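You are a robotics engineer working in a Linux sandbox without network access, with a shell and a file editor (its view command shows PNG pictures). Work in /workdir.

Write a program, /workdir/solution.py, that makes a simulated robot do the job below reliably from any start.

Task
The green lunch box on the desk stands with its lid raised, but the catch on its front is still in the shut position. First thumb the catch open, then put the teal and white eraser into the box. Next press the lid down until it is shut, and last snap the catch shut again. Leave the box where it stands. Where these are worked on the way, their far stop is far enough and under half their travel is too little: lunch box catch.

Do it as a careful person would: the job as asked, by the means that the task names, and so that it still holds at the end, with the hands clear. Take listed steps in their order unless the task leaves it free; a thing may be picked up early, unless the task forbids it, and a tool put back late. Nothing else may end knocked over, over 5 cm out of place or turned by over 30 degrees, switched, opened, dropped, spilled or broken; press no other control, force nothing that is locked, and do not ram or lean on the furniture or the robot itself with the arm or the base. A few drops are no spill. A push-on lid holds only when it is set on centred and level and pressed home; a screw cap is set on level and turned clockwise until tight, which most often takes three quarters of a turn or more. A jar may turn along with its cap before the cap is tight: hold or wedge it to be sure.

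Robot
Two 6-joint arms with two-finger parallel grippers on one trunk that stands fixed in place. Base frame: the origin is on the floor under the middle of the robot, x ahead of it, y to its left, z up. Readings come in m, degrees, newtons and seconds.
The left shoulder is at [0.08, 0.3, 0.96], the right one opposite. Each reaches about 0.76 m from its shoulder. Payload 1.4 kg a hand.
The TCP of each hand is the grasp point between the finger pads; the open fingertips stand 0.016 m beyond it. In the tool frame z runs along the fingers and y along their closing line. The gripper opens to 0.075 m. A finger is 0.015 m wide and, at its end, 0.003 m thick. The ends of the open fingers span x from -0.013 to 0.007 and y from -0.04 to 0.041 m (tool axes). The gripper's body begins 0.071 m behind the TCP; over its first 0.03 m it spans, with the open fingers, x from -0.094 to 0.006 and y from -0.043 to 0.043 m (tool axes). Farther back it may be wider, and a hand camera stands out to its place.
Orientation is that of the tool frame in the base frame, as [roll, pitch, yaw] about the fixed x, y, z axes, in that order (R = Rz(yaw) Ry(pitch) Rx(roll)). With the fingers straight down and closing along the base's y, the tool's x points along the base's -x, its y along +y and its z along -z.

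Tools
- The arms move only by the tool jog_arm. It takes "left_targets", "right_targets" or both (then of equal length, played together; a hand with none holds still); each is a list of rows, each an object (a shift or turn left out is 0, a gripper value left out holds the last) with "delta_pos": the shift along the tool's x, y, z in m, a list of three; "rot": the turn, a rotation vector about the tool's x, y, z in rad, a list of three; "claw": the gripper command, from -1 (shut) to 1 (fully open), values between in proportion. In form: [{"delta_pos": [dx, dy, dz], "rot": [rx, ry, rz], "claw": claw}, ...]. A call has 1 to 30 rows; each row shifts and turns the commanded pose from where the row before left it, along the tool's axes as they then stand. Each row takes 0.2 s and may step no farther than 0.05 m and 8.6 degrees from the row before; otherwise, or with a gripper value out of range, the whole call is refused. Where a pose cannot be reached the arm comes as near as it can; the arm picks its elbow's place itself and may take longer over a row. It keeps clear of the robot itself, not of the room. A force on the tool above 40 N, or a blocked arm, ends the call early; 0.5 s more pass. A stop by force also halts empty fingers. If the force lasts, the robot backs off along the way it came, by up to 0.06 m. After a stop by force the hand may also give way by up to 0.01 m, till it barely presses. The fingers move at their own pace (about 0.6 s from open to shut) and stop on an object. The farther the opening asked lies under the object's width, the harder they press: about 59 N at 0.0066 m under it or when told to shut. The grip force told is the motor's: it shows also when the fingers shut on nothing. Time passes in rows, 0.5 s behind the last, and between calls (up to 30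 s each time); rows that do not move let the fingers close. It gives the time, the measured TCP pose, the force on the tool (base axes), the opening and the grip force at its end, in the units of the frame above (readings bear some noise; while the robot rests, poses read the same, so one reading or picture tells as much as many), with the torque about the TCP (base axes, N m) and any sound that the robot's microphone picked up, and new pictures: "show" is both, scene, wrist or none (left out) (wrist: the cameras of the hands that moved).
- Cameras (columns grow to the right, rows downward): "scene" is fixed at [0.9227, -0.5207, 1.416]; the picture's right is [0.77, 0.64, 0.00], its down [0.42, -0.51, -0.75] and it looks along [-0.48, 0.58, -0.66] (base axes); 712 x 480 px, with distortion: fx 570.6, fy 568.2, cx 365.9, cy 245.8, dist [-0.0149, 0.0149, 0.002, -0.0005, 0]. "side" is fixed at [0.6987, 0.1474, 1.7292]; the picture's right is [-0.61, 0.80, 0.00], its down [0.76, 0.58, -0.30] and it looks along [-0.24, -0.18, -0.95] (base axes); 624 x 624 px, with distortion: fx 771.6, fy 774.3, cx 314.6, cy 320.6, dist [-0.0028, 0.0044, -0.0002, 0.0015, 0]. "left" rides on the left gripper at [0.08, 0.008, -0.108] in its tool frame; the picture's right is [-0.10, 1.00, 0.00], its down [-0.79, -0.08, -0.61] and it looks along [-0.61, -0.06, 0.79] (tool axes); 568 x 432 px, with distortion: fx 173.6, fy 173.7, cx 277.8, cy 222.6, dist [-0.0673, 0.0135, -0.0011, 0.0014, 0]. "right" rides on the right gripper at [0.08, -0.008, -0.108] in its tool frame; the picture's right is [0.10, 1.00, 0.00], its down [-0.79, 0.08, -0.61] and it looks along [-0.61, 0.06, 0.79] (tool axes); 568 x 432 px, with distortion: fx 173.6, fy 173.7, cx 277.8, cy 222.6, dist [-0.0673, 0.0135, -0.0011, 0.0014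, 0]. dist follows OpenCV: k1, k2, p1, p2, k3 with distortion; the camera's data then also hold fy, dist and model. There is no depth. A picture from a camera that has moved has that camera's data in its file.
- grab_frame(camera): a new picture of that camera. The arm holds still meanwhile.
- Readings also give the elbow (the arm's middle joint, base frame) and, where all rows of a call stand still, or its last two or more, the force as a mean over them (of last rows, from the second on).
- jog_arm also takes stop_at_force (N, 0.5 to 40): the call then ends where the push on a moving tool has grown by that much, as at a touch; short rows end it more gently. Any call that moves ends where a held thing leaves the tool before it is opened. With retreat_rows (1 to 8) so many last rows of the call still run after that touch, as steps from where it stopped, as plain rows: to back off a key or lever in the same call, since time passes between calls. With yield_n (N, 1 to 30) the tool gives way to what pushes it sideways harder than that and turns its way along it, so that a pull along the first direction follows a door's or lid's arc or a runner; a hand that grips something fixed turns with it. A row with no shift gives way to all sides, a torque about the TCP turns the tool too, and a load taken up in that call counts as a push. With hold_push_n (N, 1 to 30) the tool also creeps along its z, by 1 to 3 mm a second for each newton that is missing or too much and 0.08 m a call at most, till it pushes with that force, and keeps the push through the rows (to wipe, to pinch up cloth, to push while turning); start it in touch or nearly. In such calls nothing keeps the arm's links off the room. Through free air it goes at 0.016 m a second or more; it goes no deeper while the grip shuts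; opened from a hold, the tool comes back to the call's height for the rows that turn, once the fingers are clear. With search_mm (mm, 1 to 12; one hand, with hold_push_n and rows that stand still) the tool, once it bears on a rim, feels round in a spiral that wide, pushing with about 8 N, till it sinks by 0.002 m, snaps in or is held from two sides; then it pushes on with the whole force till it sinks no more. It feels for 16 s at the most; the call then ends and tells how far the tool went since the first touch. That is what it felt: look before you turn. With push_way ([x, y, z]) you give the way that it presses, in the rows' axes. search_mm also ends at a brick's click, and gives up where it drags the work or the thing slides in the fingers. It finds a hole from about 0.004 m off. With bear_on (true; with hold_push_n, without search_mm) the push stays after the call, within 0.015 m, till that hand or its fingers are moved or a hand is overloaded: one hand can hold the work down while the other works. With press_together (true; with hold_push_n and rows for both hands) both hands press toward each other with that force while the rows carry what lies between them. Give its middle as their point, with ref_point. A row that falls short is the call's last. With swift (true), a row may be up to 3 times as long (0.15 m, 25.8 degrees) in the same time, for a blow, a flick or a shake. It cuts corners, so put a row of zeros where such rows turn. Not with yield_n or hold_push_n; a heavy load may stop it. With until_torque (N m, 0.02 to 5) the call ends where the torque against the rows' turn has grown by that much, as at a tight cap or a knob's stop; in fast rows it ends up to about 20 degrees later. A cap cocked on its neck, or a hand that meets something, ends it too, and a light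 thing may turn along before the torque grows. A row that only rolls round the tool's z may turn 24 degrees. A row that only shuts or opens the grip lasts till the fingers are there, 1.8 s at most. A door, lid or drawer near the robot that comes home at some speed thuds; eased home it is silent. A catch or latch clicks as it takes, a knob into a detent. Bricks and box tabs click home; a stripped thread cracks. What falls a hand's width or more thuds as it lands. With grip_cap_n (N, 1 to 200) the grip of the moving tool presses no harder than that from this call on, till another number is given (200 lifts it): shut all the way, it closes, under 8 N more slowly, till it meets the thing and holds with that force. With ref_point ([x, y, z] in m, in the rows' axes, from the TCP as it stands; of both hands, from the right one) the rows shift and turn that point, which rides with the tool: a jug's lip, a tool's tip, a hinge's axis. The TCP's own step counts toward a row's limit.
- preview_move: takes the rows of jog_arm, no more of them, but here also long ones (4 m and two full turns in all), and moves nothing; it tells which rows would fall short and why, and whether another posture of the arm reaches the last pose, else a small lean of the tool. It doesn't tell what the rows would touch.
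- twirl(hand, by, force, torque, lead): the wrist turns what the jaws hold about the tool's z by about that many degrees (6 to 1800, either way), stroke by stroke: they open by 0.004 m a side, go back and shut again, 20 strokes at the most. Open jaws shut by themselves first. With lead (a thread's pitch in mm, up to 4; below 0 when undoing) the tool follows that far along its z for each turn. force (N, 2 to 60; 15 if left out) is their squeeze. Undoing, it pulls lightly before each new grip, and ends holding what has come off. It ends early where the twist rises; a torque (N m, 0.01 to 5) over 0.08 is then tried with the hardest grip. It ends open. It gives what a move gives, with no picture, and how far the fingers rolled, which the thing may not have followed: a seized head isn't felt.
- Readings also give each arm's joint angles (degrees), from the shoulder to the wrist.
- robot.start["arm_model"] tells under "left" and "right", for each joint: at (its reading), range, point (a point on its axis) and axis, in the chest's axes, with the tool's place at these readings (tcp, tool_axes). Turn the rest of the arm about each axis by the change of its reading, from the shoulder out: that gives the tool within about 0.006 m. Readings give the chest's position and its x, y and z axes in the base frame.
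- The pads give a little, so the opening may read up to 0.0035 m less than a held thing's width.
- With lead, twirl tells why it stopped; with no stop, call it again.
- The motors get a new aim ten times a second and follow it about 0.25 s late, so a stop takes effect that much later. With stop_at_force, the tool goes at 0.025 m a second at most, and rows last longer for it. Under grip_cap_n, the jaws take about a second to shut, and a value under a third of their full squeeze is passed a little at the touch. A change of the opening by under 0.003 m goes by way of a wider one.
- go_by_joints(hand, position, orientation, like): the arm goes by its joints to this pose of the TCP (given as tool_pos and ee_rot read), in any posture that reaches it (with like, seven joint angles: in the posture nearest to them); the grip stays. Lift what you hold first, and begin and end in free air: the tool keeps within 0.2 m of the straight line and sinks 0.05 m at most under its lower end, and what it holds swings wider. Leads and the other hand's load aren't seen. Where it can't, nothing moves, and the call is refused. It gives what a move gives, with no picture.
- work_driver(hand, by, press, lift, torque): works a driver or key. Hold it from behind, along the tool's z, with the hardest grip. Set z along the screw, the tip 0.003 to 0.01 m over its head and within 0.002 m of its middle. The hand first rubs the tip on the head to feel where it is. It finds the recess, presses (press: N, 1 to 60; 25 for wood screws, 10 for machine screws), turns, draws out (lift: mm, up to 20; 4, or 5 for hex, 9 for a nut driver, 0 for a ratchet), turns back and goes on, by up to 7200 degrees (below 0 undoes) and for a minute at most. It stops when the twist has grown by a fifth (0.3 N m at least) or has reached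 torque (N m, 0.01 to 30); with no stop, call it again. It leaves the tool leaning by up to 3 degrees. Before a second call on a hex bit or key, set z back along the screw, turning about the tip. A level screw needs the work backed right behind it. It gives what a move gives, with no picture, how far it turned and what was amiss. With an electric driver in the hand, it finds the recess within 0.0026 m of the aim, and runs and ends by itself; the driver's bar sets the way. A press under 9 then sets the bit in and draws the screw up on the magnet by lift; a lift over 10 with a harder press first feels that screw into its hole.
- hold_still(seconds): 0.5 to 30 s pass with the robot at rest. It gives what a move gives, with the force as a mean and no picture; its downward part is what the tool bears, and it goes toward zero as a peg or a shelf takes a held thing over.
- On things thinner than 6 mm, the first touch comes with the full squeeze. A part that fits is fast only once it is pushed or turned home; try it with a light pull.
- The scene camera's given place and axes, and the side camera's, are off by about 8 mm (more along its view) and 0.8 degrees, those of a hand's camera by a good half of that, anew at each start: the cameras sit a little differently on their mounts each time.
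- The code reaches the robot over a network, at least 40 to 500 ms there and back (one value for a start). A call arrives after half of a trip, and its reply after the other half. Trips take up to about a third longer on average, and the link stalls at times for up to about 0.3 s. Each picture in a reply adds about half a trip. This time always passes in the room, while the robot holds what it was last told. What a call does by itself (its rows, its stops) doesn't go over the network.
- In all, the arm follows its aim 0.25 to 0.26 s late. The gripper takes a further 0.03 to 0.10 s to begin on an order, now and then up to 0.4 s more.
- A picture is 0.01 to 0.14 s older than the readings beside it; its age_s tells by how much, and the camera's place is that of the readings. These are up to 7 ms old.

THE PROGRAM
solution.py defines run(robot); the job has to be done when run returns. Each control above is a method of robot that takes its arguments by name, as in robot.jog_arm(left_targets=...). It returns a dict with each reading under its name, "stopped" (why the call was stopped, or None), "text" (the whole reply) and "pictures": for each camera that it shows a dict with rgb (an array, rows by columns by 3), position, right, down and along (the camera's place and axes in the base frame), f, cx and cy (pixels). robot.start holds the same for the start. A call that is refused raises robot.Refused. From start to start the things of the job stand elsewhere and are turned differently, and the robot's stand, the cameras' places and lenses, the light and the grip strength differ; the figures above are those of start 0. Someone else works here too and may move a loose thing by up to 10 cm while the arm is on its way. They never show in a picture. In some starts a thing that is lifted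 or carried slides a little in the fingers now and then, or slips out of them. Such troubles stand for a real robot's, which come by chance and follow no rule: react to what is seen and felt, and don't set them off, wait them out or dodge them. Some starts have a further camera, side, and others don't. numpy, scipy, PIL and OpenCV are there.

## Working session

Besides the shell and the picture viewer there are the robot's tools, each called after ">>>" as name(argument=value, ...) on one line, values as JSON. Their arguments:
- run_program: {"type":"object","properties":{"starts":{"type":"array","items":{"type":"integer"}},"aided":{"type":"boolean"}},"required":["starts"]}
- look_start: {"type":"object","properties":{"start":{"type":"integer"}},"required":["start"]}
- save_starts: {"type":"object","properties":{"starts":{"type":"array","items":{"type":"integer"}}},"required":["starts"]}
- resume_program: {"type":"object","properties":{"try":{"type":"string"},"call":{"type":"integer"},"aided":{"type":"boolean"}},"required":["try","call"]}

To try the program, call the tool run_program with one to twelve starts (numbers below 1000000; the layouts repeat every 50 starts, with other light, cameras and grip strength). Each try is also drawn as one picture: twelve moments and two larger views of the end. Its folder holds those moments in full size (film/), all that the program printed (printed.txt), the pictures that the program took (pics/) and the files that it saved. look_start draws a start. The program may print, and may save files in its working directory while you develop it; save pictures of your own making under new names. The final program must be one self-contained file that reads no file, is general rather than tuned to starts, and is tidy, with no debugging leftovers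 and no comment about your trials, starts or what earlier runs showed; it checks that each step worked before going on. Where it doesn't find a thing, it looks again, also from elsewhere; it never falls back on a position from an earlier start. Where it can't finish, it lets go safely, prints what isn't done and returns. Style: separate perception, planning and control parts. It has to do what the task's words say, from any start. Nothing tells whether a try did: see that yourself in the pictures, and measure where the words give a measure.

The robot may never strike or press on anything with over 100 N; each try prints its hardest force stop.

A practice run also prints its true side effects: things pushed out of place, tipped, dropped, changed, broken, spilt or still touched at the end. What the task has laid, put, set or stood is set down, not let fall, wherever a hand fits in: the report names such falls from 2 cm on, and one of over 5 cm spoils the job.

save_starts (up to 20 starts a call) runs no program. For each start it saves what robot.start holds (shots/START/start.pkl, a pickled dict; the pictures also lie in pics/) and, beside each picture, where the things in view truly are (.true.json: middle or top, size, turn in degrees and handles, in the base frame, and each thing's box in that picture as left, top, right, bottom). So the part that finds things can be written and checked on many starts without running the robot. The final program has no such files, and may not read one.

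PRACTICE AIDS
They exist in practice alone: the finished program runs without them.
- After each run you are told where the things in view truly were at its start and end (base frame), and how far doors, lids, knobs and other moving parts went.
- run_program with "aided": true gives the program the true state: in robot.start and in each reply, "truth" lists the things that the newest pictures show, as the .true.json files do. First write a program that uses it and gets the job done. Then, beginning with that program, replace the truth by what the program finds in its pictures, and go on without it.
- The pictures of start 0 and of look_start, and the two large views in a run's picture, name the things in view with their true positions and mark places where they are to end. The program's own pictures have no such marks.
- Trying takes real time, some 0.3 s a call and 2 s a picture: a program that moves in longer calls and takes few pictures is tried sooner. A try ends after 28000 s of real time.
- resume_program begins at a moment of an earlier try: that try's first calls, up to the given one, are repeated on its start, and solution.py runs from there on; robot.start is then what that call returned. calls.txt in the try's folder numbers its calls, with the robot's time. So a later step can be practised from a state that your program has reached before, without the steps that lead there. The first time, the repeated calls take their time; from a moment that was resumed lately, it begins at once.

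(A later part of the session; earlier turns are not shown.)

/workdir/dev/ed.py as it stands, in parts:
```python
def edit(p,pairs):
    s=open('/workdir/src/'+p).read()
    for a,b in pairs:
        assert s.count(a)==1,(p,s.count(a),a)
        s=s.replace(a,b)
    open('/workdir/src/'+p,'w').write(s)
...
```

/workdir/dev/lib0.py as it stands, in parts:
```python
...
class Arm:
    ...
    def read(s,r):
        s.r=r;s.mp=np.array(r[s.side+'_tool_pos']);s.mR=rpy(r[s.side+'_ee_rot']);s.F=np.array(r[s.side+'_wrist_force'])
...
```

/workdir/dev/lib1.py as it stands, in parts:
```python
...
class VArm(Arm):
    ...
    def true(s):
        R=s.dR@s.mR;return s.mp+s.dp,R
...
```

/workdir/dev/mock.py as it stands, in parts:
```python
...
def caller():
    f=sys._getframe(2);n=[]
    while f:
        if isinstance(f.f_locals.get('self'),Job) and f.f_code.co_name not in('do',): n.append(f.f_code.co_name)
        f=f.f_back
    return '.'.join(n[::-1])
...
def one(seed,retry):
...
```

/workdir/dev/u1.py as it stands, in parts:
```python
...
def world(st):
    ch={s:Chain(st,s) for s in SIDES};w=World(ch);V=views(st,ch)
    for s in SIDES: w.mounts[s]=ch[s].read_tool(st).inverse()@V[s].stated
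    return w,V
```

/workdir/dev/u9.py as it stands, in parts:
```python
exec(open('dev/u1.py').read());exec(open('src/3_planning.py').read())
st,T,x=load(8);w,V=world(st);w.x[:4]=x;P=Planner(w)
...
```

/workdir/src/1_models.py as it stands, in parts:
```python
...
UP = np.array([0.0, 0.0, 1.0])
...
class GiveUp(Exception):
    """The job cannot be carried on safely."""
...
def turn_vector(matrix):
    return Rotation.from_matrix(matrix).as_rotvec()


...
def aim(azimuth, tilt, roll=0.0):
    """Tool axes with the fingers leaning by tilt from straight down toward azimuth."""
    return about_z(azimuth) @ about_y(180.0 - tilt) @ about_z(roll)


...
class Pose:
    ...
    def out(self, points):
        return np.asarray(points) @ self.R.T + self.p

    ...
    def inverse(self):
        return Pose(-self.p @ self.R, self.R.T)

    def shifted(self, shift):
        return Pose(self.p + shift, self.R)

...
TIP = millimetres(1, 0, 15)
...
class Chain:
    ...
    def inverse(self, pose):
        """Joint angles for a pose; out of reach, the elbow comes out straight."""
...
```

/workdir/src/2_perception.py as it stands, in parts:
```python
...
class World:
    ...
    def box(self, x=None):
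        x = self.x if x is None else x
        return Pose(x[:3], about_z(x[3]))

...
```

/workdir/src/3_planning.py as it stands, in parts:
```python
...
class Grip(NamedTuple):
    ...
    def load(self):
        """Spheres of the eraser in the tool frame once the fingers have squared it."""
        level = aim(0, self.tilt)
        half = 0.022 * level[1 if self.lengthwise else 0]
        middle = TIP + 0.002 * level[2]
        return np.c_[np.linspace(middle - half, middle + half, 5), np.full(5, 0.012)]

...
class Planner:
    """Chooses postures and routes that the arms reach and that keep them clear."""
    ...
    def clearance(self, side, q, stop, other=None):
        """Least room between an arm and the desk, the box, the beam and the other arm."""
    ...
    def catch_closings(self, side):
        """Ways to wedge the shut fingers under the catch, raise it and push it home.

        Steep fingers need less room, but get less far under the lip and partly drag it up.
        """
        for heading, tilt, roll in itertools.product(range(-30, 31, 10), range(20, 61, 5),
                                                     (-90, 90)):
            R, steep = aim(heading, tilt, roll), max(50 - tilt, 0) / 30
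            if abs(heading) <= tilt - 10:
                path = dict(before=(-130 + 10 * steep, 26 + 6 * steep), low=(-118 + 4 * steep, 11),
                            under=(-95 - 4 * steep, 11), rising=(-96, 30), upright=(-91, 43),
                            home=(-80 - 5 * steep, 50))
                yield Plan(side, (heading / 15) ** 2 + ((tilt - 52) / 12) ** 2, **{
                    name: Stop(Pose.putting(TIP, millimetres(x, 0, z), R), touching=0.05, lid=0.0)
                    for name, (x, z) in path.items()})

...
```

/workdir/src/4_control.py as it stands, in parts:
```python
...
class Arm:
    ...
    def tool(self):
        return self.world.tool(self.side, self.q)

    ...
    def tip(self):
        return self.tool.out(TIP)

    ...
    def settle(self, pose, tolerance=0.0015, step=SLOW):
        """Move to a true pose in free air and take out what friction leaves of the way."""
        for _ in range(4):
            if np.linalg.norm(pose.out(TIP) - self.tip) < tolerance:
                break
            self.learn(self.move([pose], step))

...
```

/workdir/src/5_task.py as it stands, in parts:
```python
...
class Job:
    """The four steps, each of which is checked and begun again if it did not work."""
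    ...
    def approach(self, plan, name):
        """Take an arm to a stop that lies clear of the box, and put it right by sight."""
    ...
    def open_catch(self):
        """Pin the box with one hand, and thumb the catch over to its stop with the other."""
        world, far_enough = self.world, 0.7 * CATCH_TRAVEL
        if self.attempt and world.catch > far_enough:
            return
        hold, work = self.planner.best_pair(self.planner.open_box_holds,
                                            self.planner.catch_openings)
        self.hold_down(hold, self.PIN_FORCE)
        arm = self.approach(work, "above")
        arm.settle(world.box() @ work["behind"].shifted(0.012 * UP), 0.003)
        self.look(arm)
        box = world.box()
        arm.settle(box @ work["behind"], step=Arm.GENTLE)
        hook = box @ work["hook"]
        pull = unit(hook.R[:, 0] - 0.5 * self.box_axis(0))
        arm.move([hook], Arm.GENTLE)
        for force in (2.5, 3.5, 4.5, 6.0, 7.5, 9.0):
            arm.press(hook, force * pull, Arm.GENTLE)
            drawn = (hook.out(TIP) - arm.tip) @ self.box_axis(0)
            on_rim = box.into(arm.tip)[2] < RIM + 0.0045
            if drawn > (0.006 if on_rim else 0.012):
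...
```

```bash
cd /workdir; cat dev/mock.py dev/dbg.py dev/ed.py dev/tr.sh dev/scan.py
```

```text
# kinematic mock: usage mock.py first last [retry]
import sys,glob,pickle,time,traceback
exec(''.join(open(f).read() for f in sorted(glob.glob('/workdir/src/[1-5]_*.py'))))
np.set_printoptions(precision=1,suppress=True,linewidth=200)
ST=pickle.load(open('/workdir/shots/0/start.pkl','rb'))
def caller():
    f=sys._getframe(2);n=[]
    while f:
        if isinstance(f.f_locals.get('self'),Job) and f.f_code.co_name not in('do',): n.append(f.f_code.co_name)
        f=f.f_back
    return '.'.join(n[::-1])
import os;NEAR=os.environ.get('NEAR')
class Rob: start=ST
S={}
def follow(self,path,step):
    job=S['job'];c=caller();st=job.state_of(self);other=job.other_arm_spheres(self);qs=q0=self.q
    for g in path:
        for q in np.linspace(q0,g,2+int(np.abs(g-q0).max()/2)):
            sp=job.planner.arm_spheres(self.side,q,st);r=separation(sp,other)
            if r<S['arm'][0]: S['arm']=(r,c)
            S['minx']=min(S['minx'],(job.planner.beam_clearance(self.side,q)/2+.002,c[-25:]+str(np.round(self.world.box().into(self.world.tool(self.side,q).out(TIP))*1000))))
            if step==Arm.BRISK:
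                r=job.planner.clearance(self.side,q,st)
                if r<S['box'][0]: S['box']=(r,c)
        q0=g
    if path: self.rig.joints[self.side]=path[-1]+S['rng'].normal(0,.1,6)
    if job.carrier is not self: self.rig.reading[self.side+'_opening']=(self.claw+1)/2*FULL_OPENING
    if 'lower_lid' in c and step==Arm.GENTLE: self.world.x[4]=50 if self.world.lid>55 else 0
    if S['retry'] and S['rng'].random()<S['retry']*(8 if job.carrier is self else 1) and 'withdraw' not in c and S['n']<3:
        S['n']+=1;S['log'].append('R:'+c.split('.')[0][:6]+'.'+c.split('.')[-1])
        if job.carrier is self:
            p=self.world.tool(self.side,qs+(self.q-qs)*S['rng'].random()).out(TIP);self.rig.reading[self.side+'_opening']=0
            l=self.world.box().into(p)
            if self.world.in_box(p) or abs(l[1])>.13 or l[0]<-.1: self.world.x[6:8]=p[:2]
            else: self.world.x[6:8]=self.world.box().out([l[0],.13*np.sign(l[1]),0])[:2]
            self.world.x[8]+=S['rng'].normal(0,30);S['log'].append(f'slip{np.round(self.world.box().into(self.world.eraser().p)[:2]*1000)}')
        raise Retry('injected')
    return np.zeros(6)
Arm.follow=follow
def press(self,pose,force,step=0):
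    if caller()=='open_catch' and force[2]!=-1.5:
        self.rig.joints[self.side]=self.world.joints_for(self.side,pose.shifted(-.02*self.world.box().R[:,0]));self.world.x[5]=80
        if S['rng'].random()<.8: self.world.x[4]=105
Arm.press=press
def ease(self):
    self.pressing=False
    if caller()=='shut_catch': self.world.x[5]=0
Arm.ease=ease
def grip(self,opening,force=200):
    self.set_opening(opening);job=S['job']
    if force<100: opening=.021
    if caller().endswith('set_down'):
        t=self.tool;self.world.x[6:8]=self.tip[:2];self.world.x[8]=np.degrees(np.arctan2(t.R[1,1],t.R[0,1]))+90*(not job.grasp.grip.lengthwise)
        S['log'].append(f'put:{self.side[0]}{job.grasp.grip.tilt}'+'L'*int(job.grasp.grip.lengthwise))
    self.rig.reading[self.side+'_opening']=opening
Arm.grip=grip
Rig.call=lambda s,*a,**k:None;Rig.calibrate=lambda s:None;Job.find_box=lambda s:None;Job.look=lambda s,*a,**k:None;Job.find_eraser=lambda s:None;Job.spot_eraser=lambda s,*a:True
_bp=Planner.best_pair
def bp(self,*a):
    r=_bp(self,*a);z=list(r[1].stops.values())[-1].pose.R[:,2];S['log'].append(f'{r[1].side[0]}t{np.degrees(np.arccos(-z[2])):.0f}a{np.degrees(np.arctan2(z[1],z[0])):.0f}');return r
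Planner.best_pair=bp
def one(seed,retry):
    rng=np.random.default_rng(seed);job=Job(Rob);job.rig.reading=dict(ST);w=job.world
    while True:
        w.x[:4]=rng.uniform(.445,.665),rng.uniform(-.22,-.04),.76,rng.uniform(-16,16);w.x[4:6]=75,0
        if np.hypot(w.x[0]-.06,w.x[1]-.3)<.735: break
    while True:
        w.x[6:9]=rng.uniform(.4,.68),w.x[1]+rng.uniform(.1,.4),rng.uniform(0,360)
        l=w.box().into(w.eraser().out(cuboid((-.031,-.011,0),(.031,.011,0))))
        if np.all((l[:,1]>.125)|(l[:,0]<-.105)): break
    if NEAR: w.x[0]=rng.uniform(.435,.475);w.x[6]=max(w.x[6],.4);w.x[7]=max(w.x[7],w.x[1]+.19)
    S.update(job=job,rng=rng,arm=(9,''),box=(9,''),minx=(9,''),log=[],retry=retry,n=0);o=f'{seed} b{w.x[0]:.3f},{w.x[1]:.3f},{w.x[3]:.0f} e{w.x[6]:.3f},{w.x[7]:.3f},{w.x[8]%180:.0f}';t=time.time()
    g=globals();g['print']=lambda *a:S['log'].append(a[0][13:]) if 'injected' not in a[0] else None
    try: job.do();r='ok'
    except GiveUp as e: r=f'FAIL {job.steps[0][0]}: {e}'
    except Exception: r='CRASH'+traceback.format_exc()[-600:]
    del g['print']
    print(o,r,f"arm{S['arm'][0]*1000:.0f}",S['arm'][1] if S['arm'][0]<.012 else '',f"box{S['box'][0]*1000:.0f}",S['box'][1] if S['box'][0]<.006 else '',f"x{S['minx'][0]*1000:.0f}",S['minx'][1] if S['minx'][0]<.004 else '',*S['log'],f'{time.time()-t:.0f}s',flush=True)
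if __name__=='__main__':
    for seed in eval(sys.argv[1]): one(seed,float(sys.argv[2]) if len(sys.argv)>2 else 0)


import pickle as _pk, time as _tm
np.set_printoptions(precision=1, suppress=True, linewidth=220)
_NOSIDE = False; _LOG = []; _T = {}; _OUT = []
def _say(*a):
    _OUT.append(' '.join(str(x) for x in a))
def _desc(P):
    z=P.R[:,2];tip=P.out(TIP)*1000;az=np.degrees(np.arctan2(z[1],z[0]));t=np.degrees(np.arccos(-z[2]))
    return f"({tip[0]:.0f},{tip[1]:.0f},{tip[2]:.0f} a{az:.0f} t{t:.0f} r{np.degrees(turn_vector(aim(az,t).T@P.R)[2]):.0f})"
def _caller():
    import sys
    f=sys._getframe(2);n=[]
    while f:
        if isinstance(f.f_locals.get('self'),Job) and f.f_code.co_name not in('do','w'): n.append(f.f_code.co_name)
        f=f.f_back
    return '.'.join(n[::-1]).replace('open_catch','oc').replace('stow_eraser','se').replace('shut_lid','sl').replace('shut_catch','sc')
def _wrap(cls,name,after):
    old=getattr(cls,name)
    def w(self,*a,**k):
        r=old(self,*a,**k);after(self,r,*a,**k);return r
    setattr(cls,name,w)
_N=[0]
def _call(self,r,name,**k):
    _N[0]+=1
    if r.get('truth'):
        for t in (r['truth'] if isinstance(r['truth'],list) else r['truth'].values()): _T[t['name']]=t
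    extra={k:v for k,v in r.items() if (not k.startswith(('left','right','chest')) or 'reach' in k or 'short' in k) and k not in('text','time','truth','pictures','stops so far') and v}
    if extra: _say('   !',_N[0],extra)
_wrap(Rig,'call',_call)
_J=[]
def _send(self,r,*a,**k):
    _J.append((_N[0],self.side,_caller(),self.command.copy(),self.q.copy(),self.heading.copy(),self.bias.copy(),self.lag.copy()))
    J=self.chain.tip_levers(self.q);w=1/np.array([.4,1.,.8,.08,.04,.04]);F=np.linalg.lstsq(J*w[:,None],self.STIFFNESS*np.radians(self.command-self.bias-self.q)*w,rcond=None)[0]
    _say(f"{_N[0]} {self.rig.reading['time']:.0f}s {self.side[0]} {_caller()}",_desc(self.world.box().inverse()@self.tool),'F',np.round(F@self.world.box().R).astype(int),f'op {self.opening*1000:.0f}')
_wrap(Arm,'send',_send)
def _truth():
    if 'lunch box' not in _T: return ''
    b=_T['lunch box'];return f"| {b['centre'][0]*1000:.0f},{b['centre'][1]*1000:.0f},{b['yaw']+90:.0f} tilt {b['tilt']} L{_T.get('lunch box lid',{}).get('now')} C{_T.get('lunch box catch',{}).get('now')}"
_H=[]
_old_misses=Outline.misses
def _misses(self,view,*a):
    r=_old_misses(self,view,*a);_H.append(f"{view.name[:2]}{10*np.sum(np.abs(r)<1.5)/max(self.count,1):.0f}"+('' if self.count>=60 else f'/{self.count}'));del _H[:-8];return r
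Outline.misses=_misses
def _keep(kind,self,x,P,views):
    _LOG.append(dict(n=_N[0],kind=kind,x=x,P=P,after=self.x.copy(),mounts={k:(m.p,m.R) for k,m in self.mounts.items()},truth=dict(_T),views=[_pack(v) for v in views]))
_old_track=World.fit_box
def _track(self,views,*a,**k):
    x,P=self.x.copy(),self.P.copy();ok=_old_track(self,views,*a,**k);_keep('box',self,x,P,views)
    jump=[(self.box().into(self.tool(v.name,v.joints[v.name]).out(TIP))-self.box(x).into(self.tool(v.name,v.joints[v.name],x).out(TIP)))*1000 for v in views if v.name in SIDES]
    _say(f"  {_N[0]} BOX[{len(_LOG)-1}]",ok,*_H[-len(views):],*[np.round(j).astype(int) for j in jump],f"{self.x[0]*1000:.0f},{self.x[1]*1000:.0f},{self.x[3]:.0f} L{self.lid:.1f} C{self.catch:.0f}",_truth());return ok
World.fit_box=_track
_PK={}
def _pack(v):
    if id(v) not in _PK: _PK[id(v)]=v.rgb,dict(name=v.name,joints=v.joints,openings=v.openings,picture=dict(rgb=v.rgb,position=v.stated.p,right=v.stated.R[:,0],down=v.stated.R[:,1],along=v.stated.R[:,2],f=v.focal[0],fy=v.focal[1],cx=v.centre[0],cy=v.centre[1],dist=v.distortion))
    r=_PK.pop(id(v))[1];return r
_old_adopt=World.adopt
def _adopt(self,S):
    x,P=self.x.copy(),self.P.copy();ok=_old_adopt(self,S);e=_T.get('eraser');_keep('eraser',self,x,P,[s.view for s in S])
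    _say(f"  {_N[0]} ERASER[{len(_LOG)-1}]",ok,*[f'{s.view.name[:2]}:{s.score:.2f}' for s in S],*_H[-1:],f"at {self.x[6]*1000:.0f},{self.x[7]*1000:.0f},{self.x[8]:.0f}",e and (e['centre'],e['yaw'],e['tilt']));return ok
World.adopt=_adopt
if _NOSIDE:
    _wrap(Rig,'__init__',lambda self,r,*a:setattr(self,'cameras',['scene']))
_wrap(Planner,'best_pair',lambda s,r,*a:_say('PAIR',*[f'{p.side} {p.cost:.1f} {_desc(list(p.stops.values())[-1].pose)}' for p in r]))
_run=run
def run(robot):
    import traceback,builtins
    t=_tm.time();g=globals();g['print']=lambda *a:(_say('>>>',*a),builtins.print(*a))
    try: _run(robot)
    except Exception: print(traceback.format_exc()[-1500:])
    open('trace.txt','w').write('\n'.join(_OUT)+'\n');_pk.dump(dict(log=_LOG,joints=_J,start={k:v for k,v in robot.start.items() if k!='pictures'}),open('log.pkl','wb'))
    builtins.print('sounds',[o.split()[1]+o.split()[-1][1:-2] for o in _OUT if 'heard' in o],'calls',_N[0],'real',round(_tm.time()-t))
def edit(p,pairs):
    s=open('/workdir/src/'+p).read()
    for a,b in pairs:
        assert s.count(a)==1,(p,s.count(a),a)
        s=s.replace(a,b)
    open('/workdir/src/'+p,'w').write(s)
def between(p,a,b,new):
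    s=open('/workdir/src/'+p).read();assert s.count(a)==1,(a,s.count(a));i=s.index(a);j=s.index(b,i) if b else len(s)
    open('/workdir/src/'+p,'w').write(s[:i]+new+s[j:])
# usage: tr.sh rundir from to : compact trace
awk -v a=$2 -v b=$3 '{n=$1+0; if($1=="!")n=$2+0; if(n>0)c=n; if(c>=a&&c<=b)print}' /workdir/runs/$1/trace.txt | sed "s/\['//;s/', '/ /g;s/'\]//;s/  */ /g;s/\.approach/.ap/;s/\.travel/.tr/;s/hold_down/hd/;s/ tilt 0//;s/ op 0$//" | cut -c1-190
import re,sys
for f in sys.argv[1:]:
    L=open(f'/workdir/runs/{f}/trace.txt').read().split('\n');o=[];last=None;lastbox=None
    for l in L:
        m=re.match(r'(\d+) \d+s (\w) (\S+) (\(.*\)) F \[(.*)\]',l)
        if m:
            F=[int(v) for v in m[5].split()];who=m[3]
            if max(map(abs,F))>=5 and not who.endswith(('hold_down','park')): o.append(f"{m[1]}{m[2]} {who.split('.')[-1]}{m[4].split(' a')[0]}) F{F}")
        if 'BOX' in l:
            n=l.split()[0]
            if 'False' in l: o.append(f'{n} BOXFAIL '+' '.join(l.split()[3:5]))
            else:
                for c,h in re.findall(r' (le|ri|sc|si)(\d+)(?= )',l):
                    if int(h)<=6: o.append(f'{n} {c}{h}')
                J=[max(abs(int(v)) for v in j.split()) for j in re.findall(r'\[([-\d ]+ [-\d ]+)\]',l)]
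                if J and max(J)>=8 and int(n)>8: o.append(f'{n} jump{max(J)}')
            m=re.search(r'L([-\d.]+) C(\d+) \| (\d+),(-?\d+),(-?\d+) tilt (\S+) L([-\d.]+) C([-\d.]+)',l)
            if m:
                if abs(float(m[1])-float(m[7]))>2: o.append(f'{n} lid{m[1]}/{m[7]}')
                if float(m[6])>0: o.append(f'{n} TILT{m[6]}')
                b=(int(m[3]),int(m[4]),int(m[5]))
                if lastbox and max(abs(a-c) for a,c in zip(b,lastbox))>=3: o.append(f'{n} moved{tuple(a-c for a,c in zip(b,lastbox))}')
                lastbox=b
                c=(m[2],round(float(m[8])))
                if c!=last and abs(int(c[0])-c[1])>2: o.append(f'{n} catch{c[0]}/{c[1]}')
                last=c
        if 'ERASER' in l and ('False' in l or re.search(r' (le|ri)[0-6]/',l)): o.append(' '.join(l.split()[:5]))
        if '>>>' in l and 'Done' not in l: o.append(l)
    print(f,'; '.join(o))
```

```bash
cd /workdir; python3 - <<'E'
exec(open('dev/ed.py').read())
edit('3_planning.py',[("under=(-95 - 4 * steep, 11)","under=(-95 - 6 * steep, 11)")])
edit('5_task.py',[('''        arm = self.approach(work, "above")
        arm.settle(world.box() @ work["behind"].shifted(0.012 * UP), 0.003)
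''','''        arm = self.approach(work, "above")
        if world.lid < 55:
            raise GiveUp("the lid has come down over the catch")
        arm.settle(world.box() @ work["behind"].shifted(0.012 * UP), 0.003)
''')])
s=open('dev/mock.py').read()
s=s.replace("rng.uniform(.445,.665),rng.uniform(-.22,-.04),.76,rng.uniform(-16,16)","rng.uniform(.415,.66),rng.uniform(-.275,-.03),.76,rng.uniform(-15,15)")
s=s.replace("<.735: break","<.81: break").replace("w.x[0]=rng.uniform(.435,.475)","w.x[0]=rng.uniform(.412,.45)").replace("    self.pressing=False\n","")
open('dev/mock.py','w').write(s)
E
sh dev/build.sh dev/dbg.py; (OMP_NUM_THREADS=1 python3 dev/mock.py 'range(1000,1030)' > dev/mk0.txt 2>&1 &) ; python3 - <<'E'
import json,glob
for i in range(50):
    T=json.load(open(sorted(glob.glob(f'/workdir/shots/{i}/pics/*scene*.true.json'))[0]))
    T=T if isinstance(T,list) else T.get('things',T)
    d={t['name']:t for t in (T if isinstance(T,list) else T.values())}
    b=d.get('lunch box');e=d.get('eraser')
    print(i,b and (round(b['centre'][0],3),round(b['centre'][1],3),round(b['yaw']+90)),e and (round(e['centre'][0],3),round(e['centre'][1],3)),end=' | ')
E
```

```text
0 (0.659, -0.086, 10) (0.593, 0.167) | 1 (0.519, -0.05, 0) (0.429, 0.154) | 2 (0.463, -0.062, 15) (0.426, 0.156) | 3 (0.609, -0.1, 0) (0.655, 0.1) | 4 (0.501, -0.087, -4) (0.651, 0.166) | 5 (0.57, -0.05, 0) (0.462, 0.175) | 6 (0.577, -0.094, 11) (0.563, 0.16) | 7 (0.539, -0.05, 0) (0.42, 0.077) | 8 (0.515, -0.15, 0) (0.541, 0.159) | 9 (0.543, -0.124, 0) (0.533, 0.185) | 10 (0.6, -0.179, 0) (0.49, -0.01) | 11 (0.571, -0.215, 0) (0.567, 0.143) | 12 (0.611, -0.09, 9) (0.568, 0.209) | 13 (0.517, -0.155, 7) (0.532, 0.151) | 14 (0.504, -0.084, 12) (0.588, 0.122) | 15 (0.526, -0.14, 3) (0.658, 0.154) | 16 (0.542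, -0.12, -12) (0.668, 0.051) | 17 (0.533, -0.203, -10) (0.577, 0.029) | 18 (0.564, -0.043, -2) (0.633, 0.186) | 19 (0.502, -0.085, 11) (0.454, 0.123) | 20 (0.502, -0.166, 10) (0.485, 0.205) | 21 (0.579, -0.189, 1) (0.444, 0.042) | 22 (0.507, -0.091, -1) (0.465, 0.241) | 23 (0.593, -0.056, 4) (0.466, 0.234) | 24 (0.459, -0.146, -11) (0.526, 0.101) | 25 (0.518, -0.205, 7) (0.598, 0.049) | 26 (0.556, -0.214, -2) (0.609, 0.038) | 27 (0.566, -0.148, -15) (0.665, 0.042) | 28 (0.45, -0.133, 10) (0.508, 0.116) | 29 (0.614, -0.1, 0) (0.575, 0.134) | 30 (0.511, -0.169, -11) (0.502, 0.117) | 31 (0.531, -0.126, -4) (0.515, 0.228) | 32 (0.471, -0.067, -9) (0.451, 0.289) | 33 (0.594, -0.1, 0) (0.484, 0.089) | 34 (0.531, -0.113, 10) (0.57, 0.241) | 35 (0.613, -0.05, 0) (0.535, 0.236) | 36 (0.511, -0.176, 7) (0.592, 0.023) | 37 (0.478, -0.033, -5) (0.546, 0.122) | 38 (0.515, -0.109, 0) (0.616, 0.203) | 39 (0.631, -0.097, -5) (0.494, 0.169) | 40 (0.494, -0.127, 7) (0.582, 0.04) | 41 (0.508, -0.167, -6) (0.684, 0.126) | 42 (0.553, -0.15, 0) (0.519, 0.147) | 43 (0.416, -0.088, 7) (0.531, 0.085) | 44 (0.627, -0.217, 2) (0.526, 0.109) | 45 (0.487, -0.21, -14) (0.434, 0.202) | 46 (0.618, -0.274, 7) (0.691, 0.085) | 47 (0.586, -0.218, -8) (0.49, -0.043) | 48 (0.65, -0.052, -10) (0.569, 0.208) | 49 (0.459, -0.083, 11) (0.543, 0.086) | 
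```

>>> run_program(starts=[143,144,146], aided=true)

```text
start 143: the program ran to its end; ended at 309 s after 156 calls; force stops 0; side effects: none; picture: runs/037_start143/film.png
truly, at the start (base frame, m): lunch box catch middle [0.338, -0.098, 0.807], turned to 0.0 degrees (shut 0.0, open 80.0); eraser middle [0.531, 0.085, 0.766], turned 175.0 degrees; lunch box middle [0.416, -0.088, 0.781], turned -83.0 degrees; lunch box lid middle [0.489, -0.079, 0.881], turned to 75.0 degrees (shut 0.0, open 105.0); toy car middle [0.604, 0.39, 0.773], turned -70.0 degrees; front wheel middle [0.611, 0.37, 0.766], turned to 0.0 degrees (shut 0.0, open 360.0); rear wheel middle [0.597, 0.41, 0.766], turned to 0.0 degrees (shut 0.0, open 360.0); coin middle [0.65, 0.25, 0.761], turned -90.0 degrees; tumbler middle [0.68, -0.27, 0.806], turned -90.0 degrees; letter block middle [0.714, 0.35, 0.777], turned -102.0 degrees; pencil middle [0.664, 0.09, 0.764], turned -8.0 degrees; coin middle [0.73, 0.25, 0.761], turned -90.0 degrees; sponge middle [0.67, -0.51, 0.778]; coin middle [0.74, 0.195, 0.761], turned -90.0 degrees; water bottle middle [0.78, -0.37, 0.866], turned -90.0 degrees; notebook middle [0.679, -0.05, 0.766], turned -86.0 degrees
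truly, at the end (base frame, m): lunch box catch middle [0.337, -0.101, 0.807], turned to 0.0 degrees (shut 0.0, open 80.0); lunch box middle [0.414, -0.091, 0.781], turned -82.0 degrees; lunch box lid middle [0.412, -0.091, 0.827], turned to -0.0 degrees (shut 0.0, open 105.0); rear wheel middle [0.597, 0.41, 0.766], turned to 0.0 degrees (shut 0.0, open 360.0); toy car middle [0.604, 0.39, 0.773], turned -70.0 degrees; front wheel middle [0.611, 0.37, 0.766], turned to 0.0 degrees (shut 0.0, open 360.0); coin middle [0.65, 0.25, 0.761], turned -90.0 degrees; tumbler middle [0.68, -0.27, 0.806], turned -90.0 degrees; sponge middle [0.67, -0.51, 0.778]; letter block middle [0.714, 0.35, 0.777], turned -102.0 degrees; baseball cap middle [0.695, 0.537, 0.811], turned -65.0 degrees
truly, parts that move: lunch box catch turns from 0 (shut) to 80 (open) degrees: 0 at the start, 0 to 80 on the way, 0 at the end; lunch box lid turns from 0 (shut) to 105 (open) degrees: 75 at the start, -0 to 105 on the way, -0 at the end; front wheel turns from 0 (shut) to 360 (open) degrees: 0 at the start, 0 to 0 on the way, 0 at the end; rear wheel turns from 0 (shut) to 360 (open) degrees: 0 at the start, 0 to 0 on the way, 0 at the end
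Done: the eraser is in the lunch box, and lid and catch are shut.
sounds ['107click', '140click'] calls 156 real 571

start 144: the program ran to its end; ended at 282 s after 152 calls; force stops 0; side effects: none; picture: runs/037_start144/film.png
truly, at the start (base frame, m): lunch box catch middle [0.549, -0.219, 0.807], turned to 0.0 degrees (shut 0.0, open 80.0); eraser middle [0.526, 0.109, 0.766], turned -12.0 degrees; lunch box middle [0.627, -0.217, 0.781], turned -88.0 degrees; lunch box lid middle [0.701, -0.215, 0.881], turned to 75.0 degrees (shut 0.0, open 105.0); coin middle [0.75, 0.2, 0.761], turned -90.0 degrees; tumbler middle [0.78, -0.32, 0.806], turned -90.0 degrees; rear wheel middle [0.791, 0.36, 0.766], turned to 0.0 degrees (shut 0.0, open 360.0); toy car middle [0.798, 0.34, 0.773], turned -70.0 degrees; front wheel middle [0.805, 0.32, 0.766], turned to 0.0 degrees (shut 0.0, open 360.0)
truly, at the end (base frame, m): lunch box catch middle [0.547, -0.219, 0.807], turned to 0.0 degrees (shut 0.0, open 80.0); lunch box middle [0.625, -0.218, 0.781], turned -89.0 degrees; lunch box lid middle [0.622, -0.218, 0.827], turned to -0.0 degrees (shut 0.0, open 105.0)
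truly, parts that move: lunch box catch turns from 0 (shut) to 80 (open) degrees: 0 at the start, 0 to 80 on the way, 0 at the end; lunch box lid turns from 0 (shut) to 105 (open) degrees: 75 at the start, -0 to 105 on the way, -0 at the end; rear wheel turns from 0 (shut) to 360 (open) degrees: 0 at the start, 0 to 0 on the way, 0 at the end; front wheel turns from 0 (shut) to 360 (open) degrees: 0 at the start, 0 to 0 on the way, 0 at the end; right hutch drawer slides from 0 (shut) to 150 (open) mm: 0 at the start, 0 to 0 on the way, 0 at the end; radio tuning knob turns from 0 (shut) to 270 (open) degrees: 0 at the start, 0 to 0 on the way, 0 at the end; radio volume knob turns from 0 (shut) to 270 (open) degrees: 0 at the start, 0 to 0 on the way, 0 at the end
Done: the eraser is in the lunch box, and lid and catch are shut.
sounds ['104click', '136click'] calls 152 real 505

start 146: the program ran to its end; ended at 384 s after 190 calls; force stops 0; side effects: none; picture: runs/037_start146/film.png
truly, at the start (base frame, m): lunch box catch middle [0.54, -0.284, 0.807], turned to 0.0 degrees (shut 0.0, open 80.0); eraser middle [0.691, 0.085, 0.766], turned -70.0 degrees; lunch box middle [0.618, -0.274, 0.781], turned -83.0 degrees; lunch box lid middle [0.691, -0.265, 0.881], turned to 75.0 degrees (shut 0.0, open 105.0); coin middle [0.75, 0.2, 0.761], turned -90.0 degrees; tumbler middle [0.78, -0.32, 0.806], turned -90.0 degrees; rear wheel middle [0.782, 0.36, 0.766], turned to 0.0 degrees (shut 0.0, open 360.0); toy car middle [0.789, 0.34, 0.773], turned -70.0 degrees; front wheel middle [0.796, 0.32, 0.766], turned to 0.0 degrees (shut 0.0, open 360.0)
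truly, at the end (base frame, m): lunch box catch middle [0.541, -0.284, 0.807], turned to 0.0 degrees (shut 0.0, open 80.0); lunch box middle [0.619, -0.273, 0.781], turned -82.0 degrees; lunch box lid middle [0.616, -0.273, 0.827], turned to -0.0 degrees (shut 0.0, open 105.0)
truly, parts that move: lunch box catch turns from 0 (shut) to 80 (open) degrees: 0 at the start, 0 to 80 on the way, 0 at the end; lunch box lid turns from 0 (shut) to 105 (open) degrees: 75 at the start, -0 to 105 on the way, -0 at the end; rear wheel turns from 0 (shut) to 360 (open) degrees: 0 at the start, 0 to 0 on the way, 0 at the end; front wheel turns from 0 (shut) to 360 (open) degrees: 0 at the start, 0 to 0 on the way, 0 at the end; desk fan vanes turns from 0 (shut) to 180 (open) degrees: 0 at the start, 0 to 0 on the way, 0 at the end; radio tuning knob turns from 0 (shut) to 270 (open) degrees: 0 at the start, 0 to 0 on the way, 0 at the end; right hutch drawer slides from 0 (shut) to 150 (open) mm: 0 at the start, 0 to 0 on the way, 0 at the end; radio volume knob turns from 0 (shut) to 270 (open) degrees: 0 at the start, 0 to 0 on the way, 0 at the end
Done: the eraser is in the lunch box, and lid and catch are shut.
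sounds ['137click', '174click'] calls 190 real 681
```

```bash
cd /workdir; python3 dev/scan.py 037_start143 037_start144 037_start146; grep -h PAIR runs/037_*/trace.txt; cat dev/mk0.txt; cat dev/fm2.py
```

```text
037_start143 37r oc(-88,3,33) F[2, 1, -5]; 42 si6; 42 catch74/80; 69 si6; 76 moved(-2, -4, 1)
037_start144 90 si6; 93 ri6; 142 catch3/0
037_start146 14 jump8; 42 si6; 52 si6; 55 jump8; 71 si6; 100 si6; 115 si6; 121 si6; 138r lower_lid(-92,0,136) F[-5, -1, 2]; 180 catch3/0
PAIR left 4.4 (1,88,39 a-63 t66 r-90) right 5.1 (-93,0,30 a30 t35 r-0)
PAIR right 2.3 (-15,-60,77 a45 t20 r0) left 4.2 (-83,0,50 a0 t30 r90)
PAIR left 3.2 (8,93,42 a-38 t72 r-90) right 0.0 (-93,0,30 a0 t45 r0)
PAIR right 0.5 (-35,-30,77 a5 t20 r0) left 2.5 (-80,0,50 a-20 t55 r-90)
PAIR left 3.2 (5,90,42 a-50 t72 r-90) right 0.0 (-93,0,30 a0 t45 r0)
PAIR left 3.3 (-42,75,79 a-52 t60 r-45) right 1.1 (-81,0,50 a10 t45 r90)
1000 b0.543,-0.127,-1 e0.457,0.132,69 ok arm28  box22  x61  rt45a0 put:r35 lt50a0 29s
1001 b0.565,-0.271,-9 e0.614,-0.095,177 ok arm45  box19  x82  rt40a0 put:r35 lt55a-20 19s
1002 b0.508,-0.187,7 e0.509,0.014,20 ok arm30  box19  x39  rt35a0 put:r25 lt50a-30 36s
1003 b0.461,-0.212,-0 e0.585,0.114,80 ok arm17  box9  x6  rt35a-10 put:l40L lt40a-30 60s
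1004 b0.415,-0.243,-11 e0.507,0.043,121 ok arm18  box-11 open_catch.approach x5  rt40a-30 put:l35 rt35a-10 38s
1005 b0.435,-0.047,-6 e0.579,0.303,172 ok arm24  box7  x6  rt35a-10 put:l40 rt45a0 55s
1006 b0.498,-0.128,-6 e0.467,0.212,121 ok arm30  box22  x31  rt40a0 put:l40 lt50a0 68s
1007 b0.432,-0.075,4 e0.455,0.202,142 ok arm24  box16  x10  rt35a20 put:l20 rt40a-10 37s
1008 b0.456,-0.076,-8 e0.675,0.319,124 ok arm26  box20  x15  rt45a0 put:l45 rt50a0 41s
1009 b0.429,-0.195,-14 e0.479,0.153,39 ok arm20  box-10 open_catch.approach x11  rt35a-10 put:r35 rt40a0 33s
1010 b0.438,-0.144,13 e0.675,0.211,89 ok arm16  box12  x11  rt35a0 put:l40L rt45a-20 45s
1011 b0.485,-0.137,-9 e0.517,0.258,175 ok arm31  box21  x23  rt40a0 put:l30 lt50a0 25s
1012 b0.490,-0.084,-8 e0.641,0.164,59 ok arm31  box21  x26  rt45a0 put:l35L lt50a0 20s
1013 b0.610,-0.256,5 e0.525,0.058,86 ok arm41  box22  x101  rt45a0 put:r40 rt45a10 13s
1014 b0.522,-0.132,12 e0.678,0.122,84 ok arm30  box18  x48  rt40a0 put:l45L lt50a-20 30s
1015 b0.503,-0.126,4 e0.498,0.182,113 ok arm30  box20  x35  rt40a0 put:l30 lt50a-10 32s
1016 b0.471,-0.167,-4 e0.562,0.058,174 ok arm27  box14  x22  rt35a0 put:l35 lt45a-10 35s
1017 b0.640,-0.074,14 e0.571,0.167,113 ok arm41  box20  x112  rt45a0 put:l40 rt50a0 35s
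1018 b0.561,-0.164,11 e0.628,0.095,64 ok arm35  box13  x53  rt40a0 put:l45L lt55a-20 33s
1019 b0.468,-0.178,-1 e0.632,-0.014,74 ok arm27  box13  x12  rt35a-10 put:l45L lt45a-20 41s
1020 b0.557,-0.205,-13 e0.537,0.057,73 ok arm38  box22  x49  rt45a0 put:r35 lt55a0 28s
1021 b0.507,-0.255,15 e0.432,-0.103,163 ok arm48  box16  x53  rt35a0 put:r40 rt45a20 30s
# for each run: the last fixed-camera picture with the lid still raised that shows the eraser in the box
import sys,glob,cv2,json,re,numpy as np
tiles=[]
for r in sys.argv[1:]:
    fs=sorted(glob.glob(f'runs/{r}/film/*.png'));row=[]
    for k in (6,7,11):
        im=cv2.imread(fs[k]);b,g,rr=np.moveaxis(cv2.imread(fs[11]).astype(int),-1,0)
        m=np.uint8((g-np.maximum(b,rr))>0.15*(g+15));n,l,s,c=cv2.connectedComponentsWithStats(m);i=1+s[1:,4].argmax();cx,cy=c[i];h=1.3*np.sqrt(s[i,4])
        z=90/h;im=cv2.warpAffine(im,np.array([[z,0,90-z*cx],[0,z,100-z*cy]]),(180,180),flags=cv2.INTER_AREA)
        cv2.putText(im,r[9:]+' '+fs[k].split('_')[-1][:-4],(3,14),0,0.45,(0,255,255),1);row.append(im)
    tiles.append(np.hstack(row))
while len(tiles)%3: tiles.append(tiles[0]*0)
cv2.imwrite('dev/m1.png',np.vstack([np.hstack(tiles[i:i+3]) for i in range(0,len(tiles),3)]))
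```

View /workdir/runs/037_start146/film.png

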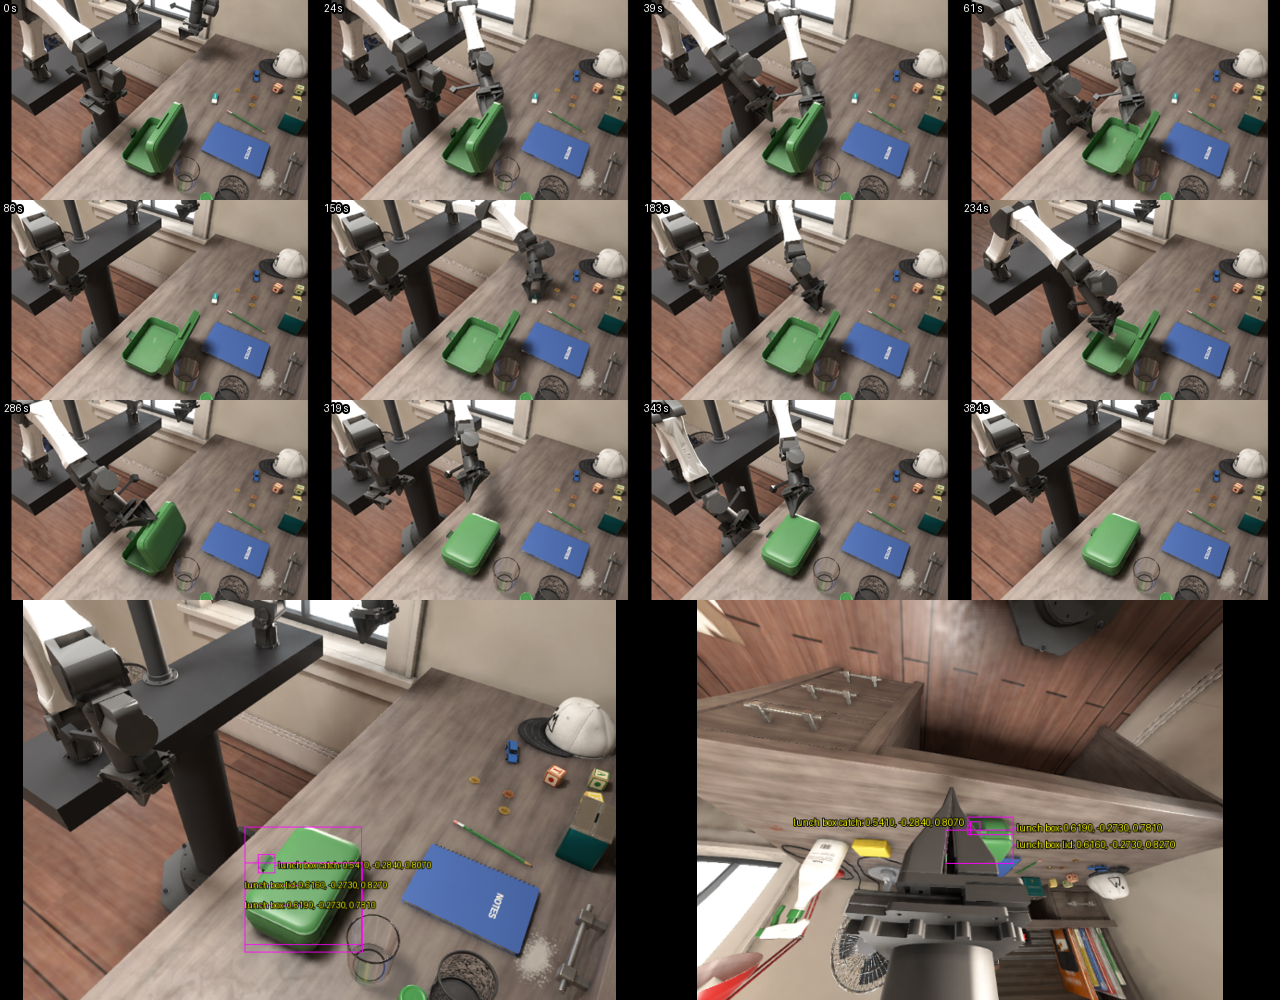

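```bash
cd /workdir; cat > dev/y1.py <<'E'
import sys
seed=int(sys.argv[1]);sys.argv=['x','[]']
exec(open('/workdir/dev/mock.py').read())
import builtins
def desc(P):
    z=P.R[:,2];tip=P.out(TIP)*1000;az=np.degrees(np.arctan2(z[1],z[0]));t=np.degrees(np.arccos(-z[2]))
    return f"({tip[0]:.0f},{tip[1]:.0f},{tip[2]:.0f} a{az:.0f} t{t:.0f} r{np.degrees(turn_vector(aim(az,t).T@P.R)[2]):.0f})"
_r=Planner.route
def route(self,side,start,goal,stop,other):
    p=_r(self,side,start,goal,stop,other);B=self.world.box().inverse()
    builtins.print(caller(),side,'op',stop.opening,[desc(B@self.world.tool(side,q))+f'{self.clearance(side,q,stop,other)*1000:.0f}/{self.clearance(side,q,stop)*1000:.0f}' for q in [start]+p],'lid',self.world.lid)
    return p
Planner.route=route
Job.stow_eraser=Job.shut_lid=Job.shut_catch=lambda s:None
one(seed,0)
E
OMP_NUM_THREADS=1 python3 dev/y1.py 1004; OMP_NUM_THREADS=1 python3 dev/y1.py 1009; tail -n 9 dev/mk0.txt
```

```text
open_catch.hold_down.approach.route_to left op 0.0 ['(-121,527,110 a-113 t0 r-124)120/120', '(-61,309,99 a-30 t37 r-57)120/120', '(-8,89,94 a-54 t72 r-90)48/48'] lid 75.0
open_catch.approach.route_to right op 0.0 ['(-7,-62,109 a-53 t0 r-63)-11/-11', '(-72,-6,110 a-30 t40 r0)48/48'] lid 75.0
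open_catch.park.route_to right op 0.0 ['(-61,-6,98 a-30 t40 r-0)52/52', '(-60,-130,155 a16 t10 r-0)114/114'] lid 105.0
open_catch.let_up.park.route_to left op 0.0 ['(4,90,82 a-54 t72 r-90)36/36', '(-196,576,155 a6 t10 r0)120/120'] lid 105.0
1004 b0.415,-0.243,-11 e0.507,0.043,121 ok arm47  box-11 open_catch.approach x16  rt40a-30 15s
open_catch.hold_down.approach.route_to left op 0.0 ['(-148,471,110 a-111 t0 r-124)120/120', '(-73,282,99 a-25 t37 r-58)120/120', '(-6,91,94 a-47 t72 r-90)48/48'] lid 75.0
open_catch.approach.route_to right op 0.0 ['(-6,-113,109 a-50 t0 r-63)-10/-10', '(-71,-2,109 a-10 t35 r0)47/47'] lid 75.0
open_catch.park.route_to right op 0.0 ['(-61,-3,95 a-10 t35 r-1)50/50', '(-56,-183,155 a19 t10 r-0)120/120'] lid 105.0
open_catch.let_up.park.route_to left op 0.0 ['(7,92,82 a-47 t72 r-90)36/36', '(-224,517,155 a9 t10 r0)120/120'] lid 105.0
1009 b0.429,-0.195,-14 e0.479,0.153,39 ok arm49  box-10 open_catch.approach x11  rt35a-10 17s
1014 b0.522,-0.132,12 e0.678,0.122,84 ok arm30  box18  x48  rt40a0 put:l45L lt50a-20 30s
1015 b0.503,-0.126,4 e0.498,0.182,113 ok arm30  box20  x35  rt40a0 put:l30 lt50a-10 32s
1016 b0.471,-0.167,-4 e0.562,0.058,174 ok arm27  box14  x22  rt35a0 put:l35 lt45a-10 35s
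1017 b0.640,-0.074,14 e0.571,0.167,113 ok arm41  box20  x112  rt45a0 put:l40 rt50a0 35s
1018 b0.561,-0.164,11 e0.628,0.095,64 ok arm35  box13  x53  rt40a0 put:l45L lt55a-20 33s
1019 b0.468,-0.178,-1 e0.632,-0.014,74 ok arm27  box13  x12  rt35a-10 put:l45L lt45a-20 41s
1020 b0.557,-0.205,-13 e0.537,0.057,73 ok arm38  box22  x49  rt45a0 put:r35 lt55a0 28s
1021 b0.507,-0.255,15 e0.432,-0.103,163 ok arm48  box16  x53  rt35a0 put:r40 rt45a20 30s
1022 b0.415,-0.050,3 e0.581,0.204,87 ok arm14  box11  x8  lt40a-40 put:l20L lt30a0 56s
```

```bash
cd /workdir; sh dev/tr.sh 037_start143 55 82; echo; sh dev/tr.sh 037_start146 8 42
```

```text
 55 BOX[8] True le7 [ 0 1 -4] 420,-87,7 L105.0 C74 | 416,-87,7 L105.0 C80.0
 55 ERASER[9] True le:0.48 le10/25 at 536,84,175 ([0.531, 0.085, 0.766], 175.0, 0)
56 128s l se.pick.close_in (138,154,32 a-9 t20 r0) F [ 0 0 -1] op 47
 57 BOX[10] True le8 [0 2 0] 420,-88,7 L104.8 C74 | 416,-87,7 L105.0 C80.0
 57 ERASER[11] True le:0.48 le10/27 at 535,83,176 ([0.531, 0.085, 0.766], 175.0, 0)
58 134s l se.pick.lower (136,156,25 a-9 t20 r-0) F [ 1 0 -2] op 47
59 134s l se.pick.lower (136,157,19 a-9 t20 r1) F [0 0 0] op 47
60 136s l se.pick.lower (138,155,24 a-9 t20 r-0) F [0 0 1] op 47
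61 138s l se.pick.lower (139,155,2 a-9 t20 r-0) F [ 1 0 -4] op 46
63 144s l se.pick (136,156,57 a-9 t20 r0) F [-1 1 4] op 22
64 145s l se.pick (137,156,65 a-8 t20 r1) F [0 0 2] op 22
65 150s l se.ap (-13,-0,76 a-55 t20 r-0) F [ 0 0 -1] op 22
 69 BOX[12] True le8 sc7 si6 [1 2 0] 420,-88,7 L104.0 C74 | 416,-87,7 L105.0 C80.0
70 155s l se.ap (-0,-1,68 a-55 t20 r-1) F [ 0 0 -1] op 22
71 157s l se.set_down.lower (1,-1,27 a-54 t20 r0) F [ 1 -1 -3] op 22
72 158s l se.set_down.lower (1,-1,25 a-54 t20 r0) F [0 0 1] op 22
73 160s l se.set_down.lower (0,-1,8 a-55 t20 r-0) F [ 1 -1 -4] op 22
75 164s l se.set_down (0,2,66 a-54 t20 r-0) F [-1 1 3] op 38
 76 BOX[13] True le8 [ 2 3 -1] 418,-90,8 L104.2 C74 | 414,-91,8 L105.0 C80.0
 76 ERASER[14] True le:0.47 le7/24 at 418,-92,132 ([0.41, -0.089, 0.77], 132.0, 0)
77 173s l se.withdraw.park (-28,458,155 a-12 t10 r0) F [0 0 0] op 38
 82 BOX[15] True le8 ri8 sc9 si7 [3 0 4] [1 1 0] 418,-91,8 L104.2 C74 | 414,-91,8 L105.0 C80.0

 8 BOX[0] True sc9 si9 le8/45 ri5/23 [-7 4 1] [0 2 1] 612,-276,8 L75.3 C0 | 618,-274,7 L75.0 C0.0
PAIR left 3.2 (5,90,42 a-50 t72 r-90) right 0.0 (-93,0,30 a0 t45 r0)
10 24s l oc.hd.ap (-8,90,94 a-50 t72 r-90) F [-1 0 1]
 14 BOX[1] True le9 sc9 si9 [ 8 -4 -6] 609,-271,7 L75.5 C0 | 618,-274,7 L75.0 C0.0
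15 30s l oc.hd.ap (4,90,82 a-50 t72 r-90) F [-1 2 1]
16 31s l oc.hd (6,92,61 a-50 t72 r-90) F [0 0 1]
 17 BOX[2] True le9 [-3 -3 0] 610,-270,7 L75.7 C0 | 618,-274,7 L75.0 C0.0
18 33s l oc.hd (5,89,45 a-50 t73 r-90) F [-2 3 1]
19 35s l oc.hd (3,89,40 a-50 t72 r-90) F [-1 2 -5]
21 39s r oc.ap (-72,-0,110 a0 t45 r0) F [0 0 1]
 25 BOX[3] True ri8 sc9 si9 [-6 1 1] 613,-271,8 L75.5 C0 | 618,-274,7 L75.3 C0.0
26 45s r oc.ap (-59,2,97 a0 t45 r0) F [ 0 0 -1]
27 46s r oc (-49,-1,71 a-0 t45 r-0) F [ 3 0 -2]
 28 BOX[4] True ri8 [ 0 1 -1] 615,-271,8 L75.4 C0 | 618,-274,7 L75.4 C0.0
29 48s r oc (-49,0,60 a0 t45 r-0) F [ 3 0 -3]
30 49s r oc (-52,-0,57 a-0 t45 r-0) F [ 1 0 -2]
31 50s r oc (-53,0,57 a-0 t45 r0) F [0 0 0]
32 52s r oc (-47,-1,61 a-0 t46 r-0) F [ 1 0 -1]
33 53s r oc (-57,0,52 a0 t45 r0) F [-2 0 3]
34 55s r oc (-59,1,51 a0 t45 r0) F [-4 0 0]
35 56s r oc (-61,1,51 a0 t45 r0) F [-4 0 -1]
36 57s r oc (-86,3,31 a0 t39 r1) F [-1 0 -1]
37 61s r oc (-90,0,34 a-0 t46 r-0) F [ 2 0 -3]
38 62s r oc (-90,1,34 a-0 t46 r-0) F [-1 0 -2]
39 66s r oc (-61,0,92 a0 t44 r0) F [-1 0 1]
 42 BOX[5] True ri8 sc8 si6 [ 0 -1 0] 614,-271,7 L103.3 C79 | 617,-274,7 L105.0 C80.0
```

```bash
cd /workdir; sleep 120; tail -n 8 dev/mk0.txt; pgrep -f mock.py
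```

```text
1019 b0.468,-0.178,-1 e0.632,-0.014,74 ok arm27  box13  x12  rt35a-10 put:l45L lt45a-20 41s
1020 b0.557,-0.205,-13 e0.537,0.057,73 ok arm38  box22  x49  rt45a0 put:r35 lt55a0 28s
1021 b0.507,-0.255,15 e0.432,-0.103,163 ok arm48  box16  x53  rt35a0 put:r40 rt45a20 30s
1022 b0.415,-0.050,3 e0.581,0.204,87 ok arm14  box11  x8  lt40a-40 put:l20L lt30a0 56s
1023 b0.498,-0.053,12 e0.609,0.294,96 ok arm24  box21  x41  rt40a0 put:l40L lt50a0 53s
1024 b0.494,-0.212,-4 e0.648,0.075,15 ok arm29  box15  x27  rt35a0 put:l45 lt50a-20 31s
1025 b0.616,-0.121,-10 e0.472,0.060,52 ok arm20  box22  x95  rt45a10 put:r30 lt55a0 23s
1026 b0.457,-0.129,-9 e0.410,0.142,177 ok arm23  box22  x15  rt45a-10 put:l30 lt45a0 34s
10324
```

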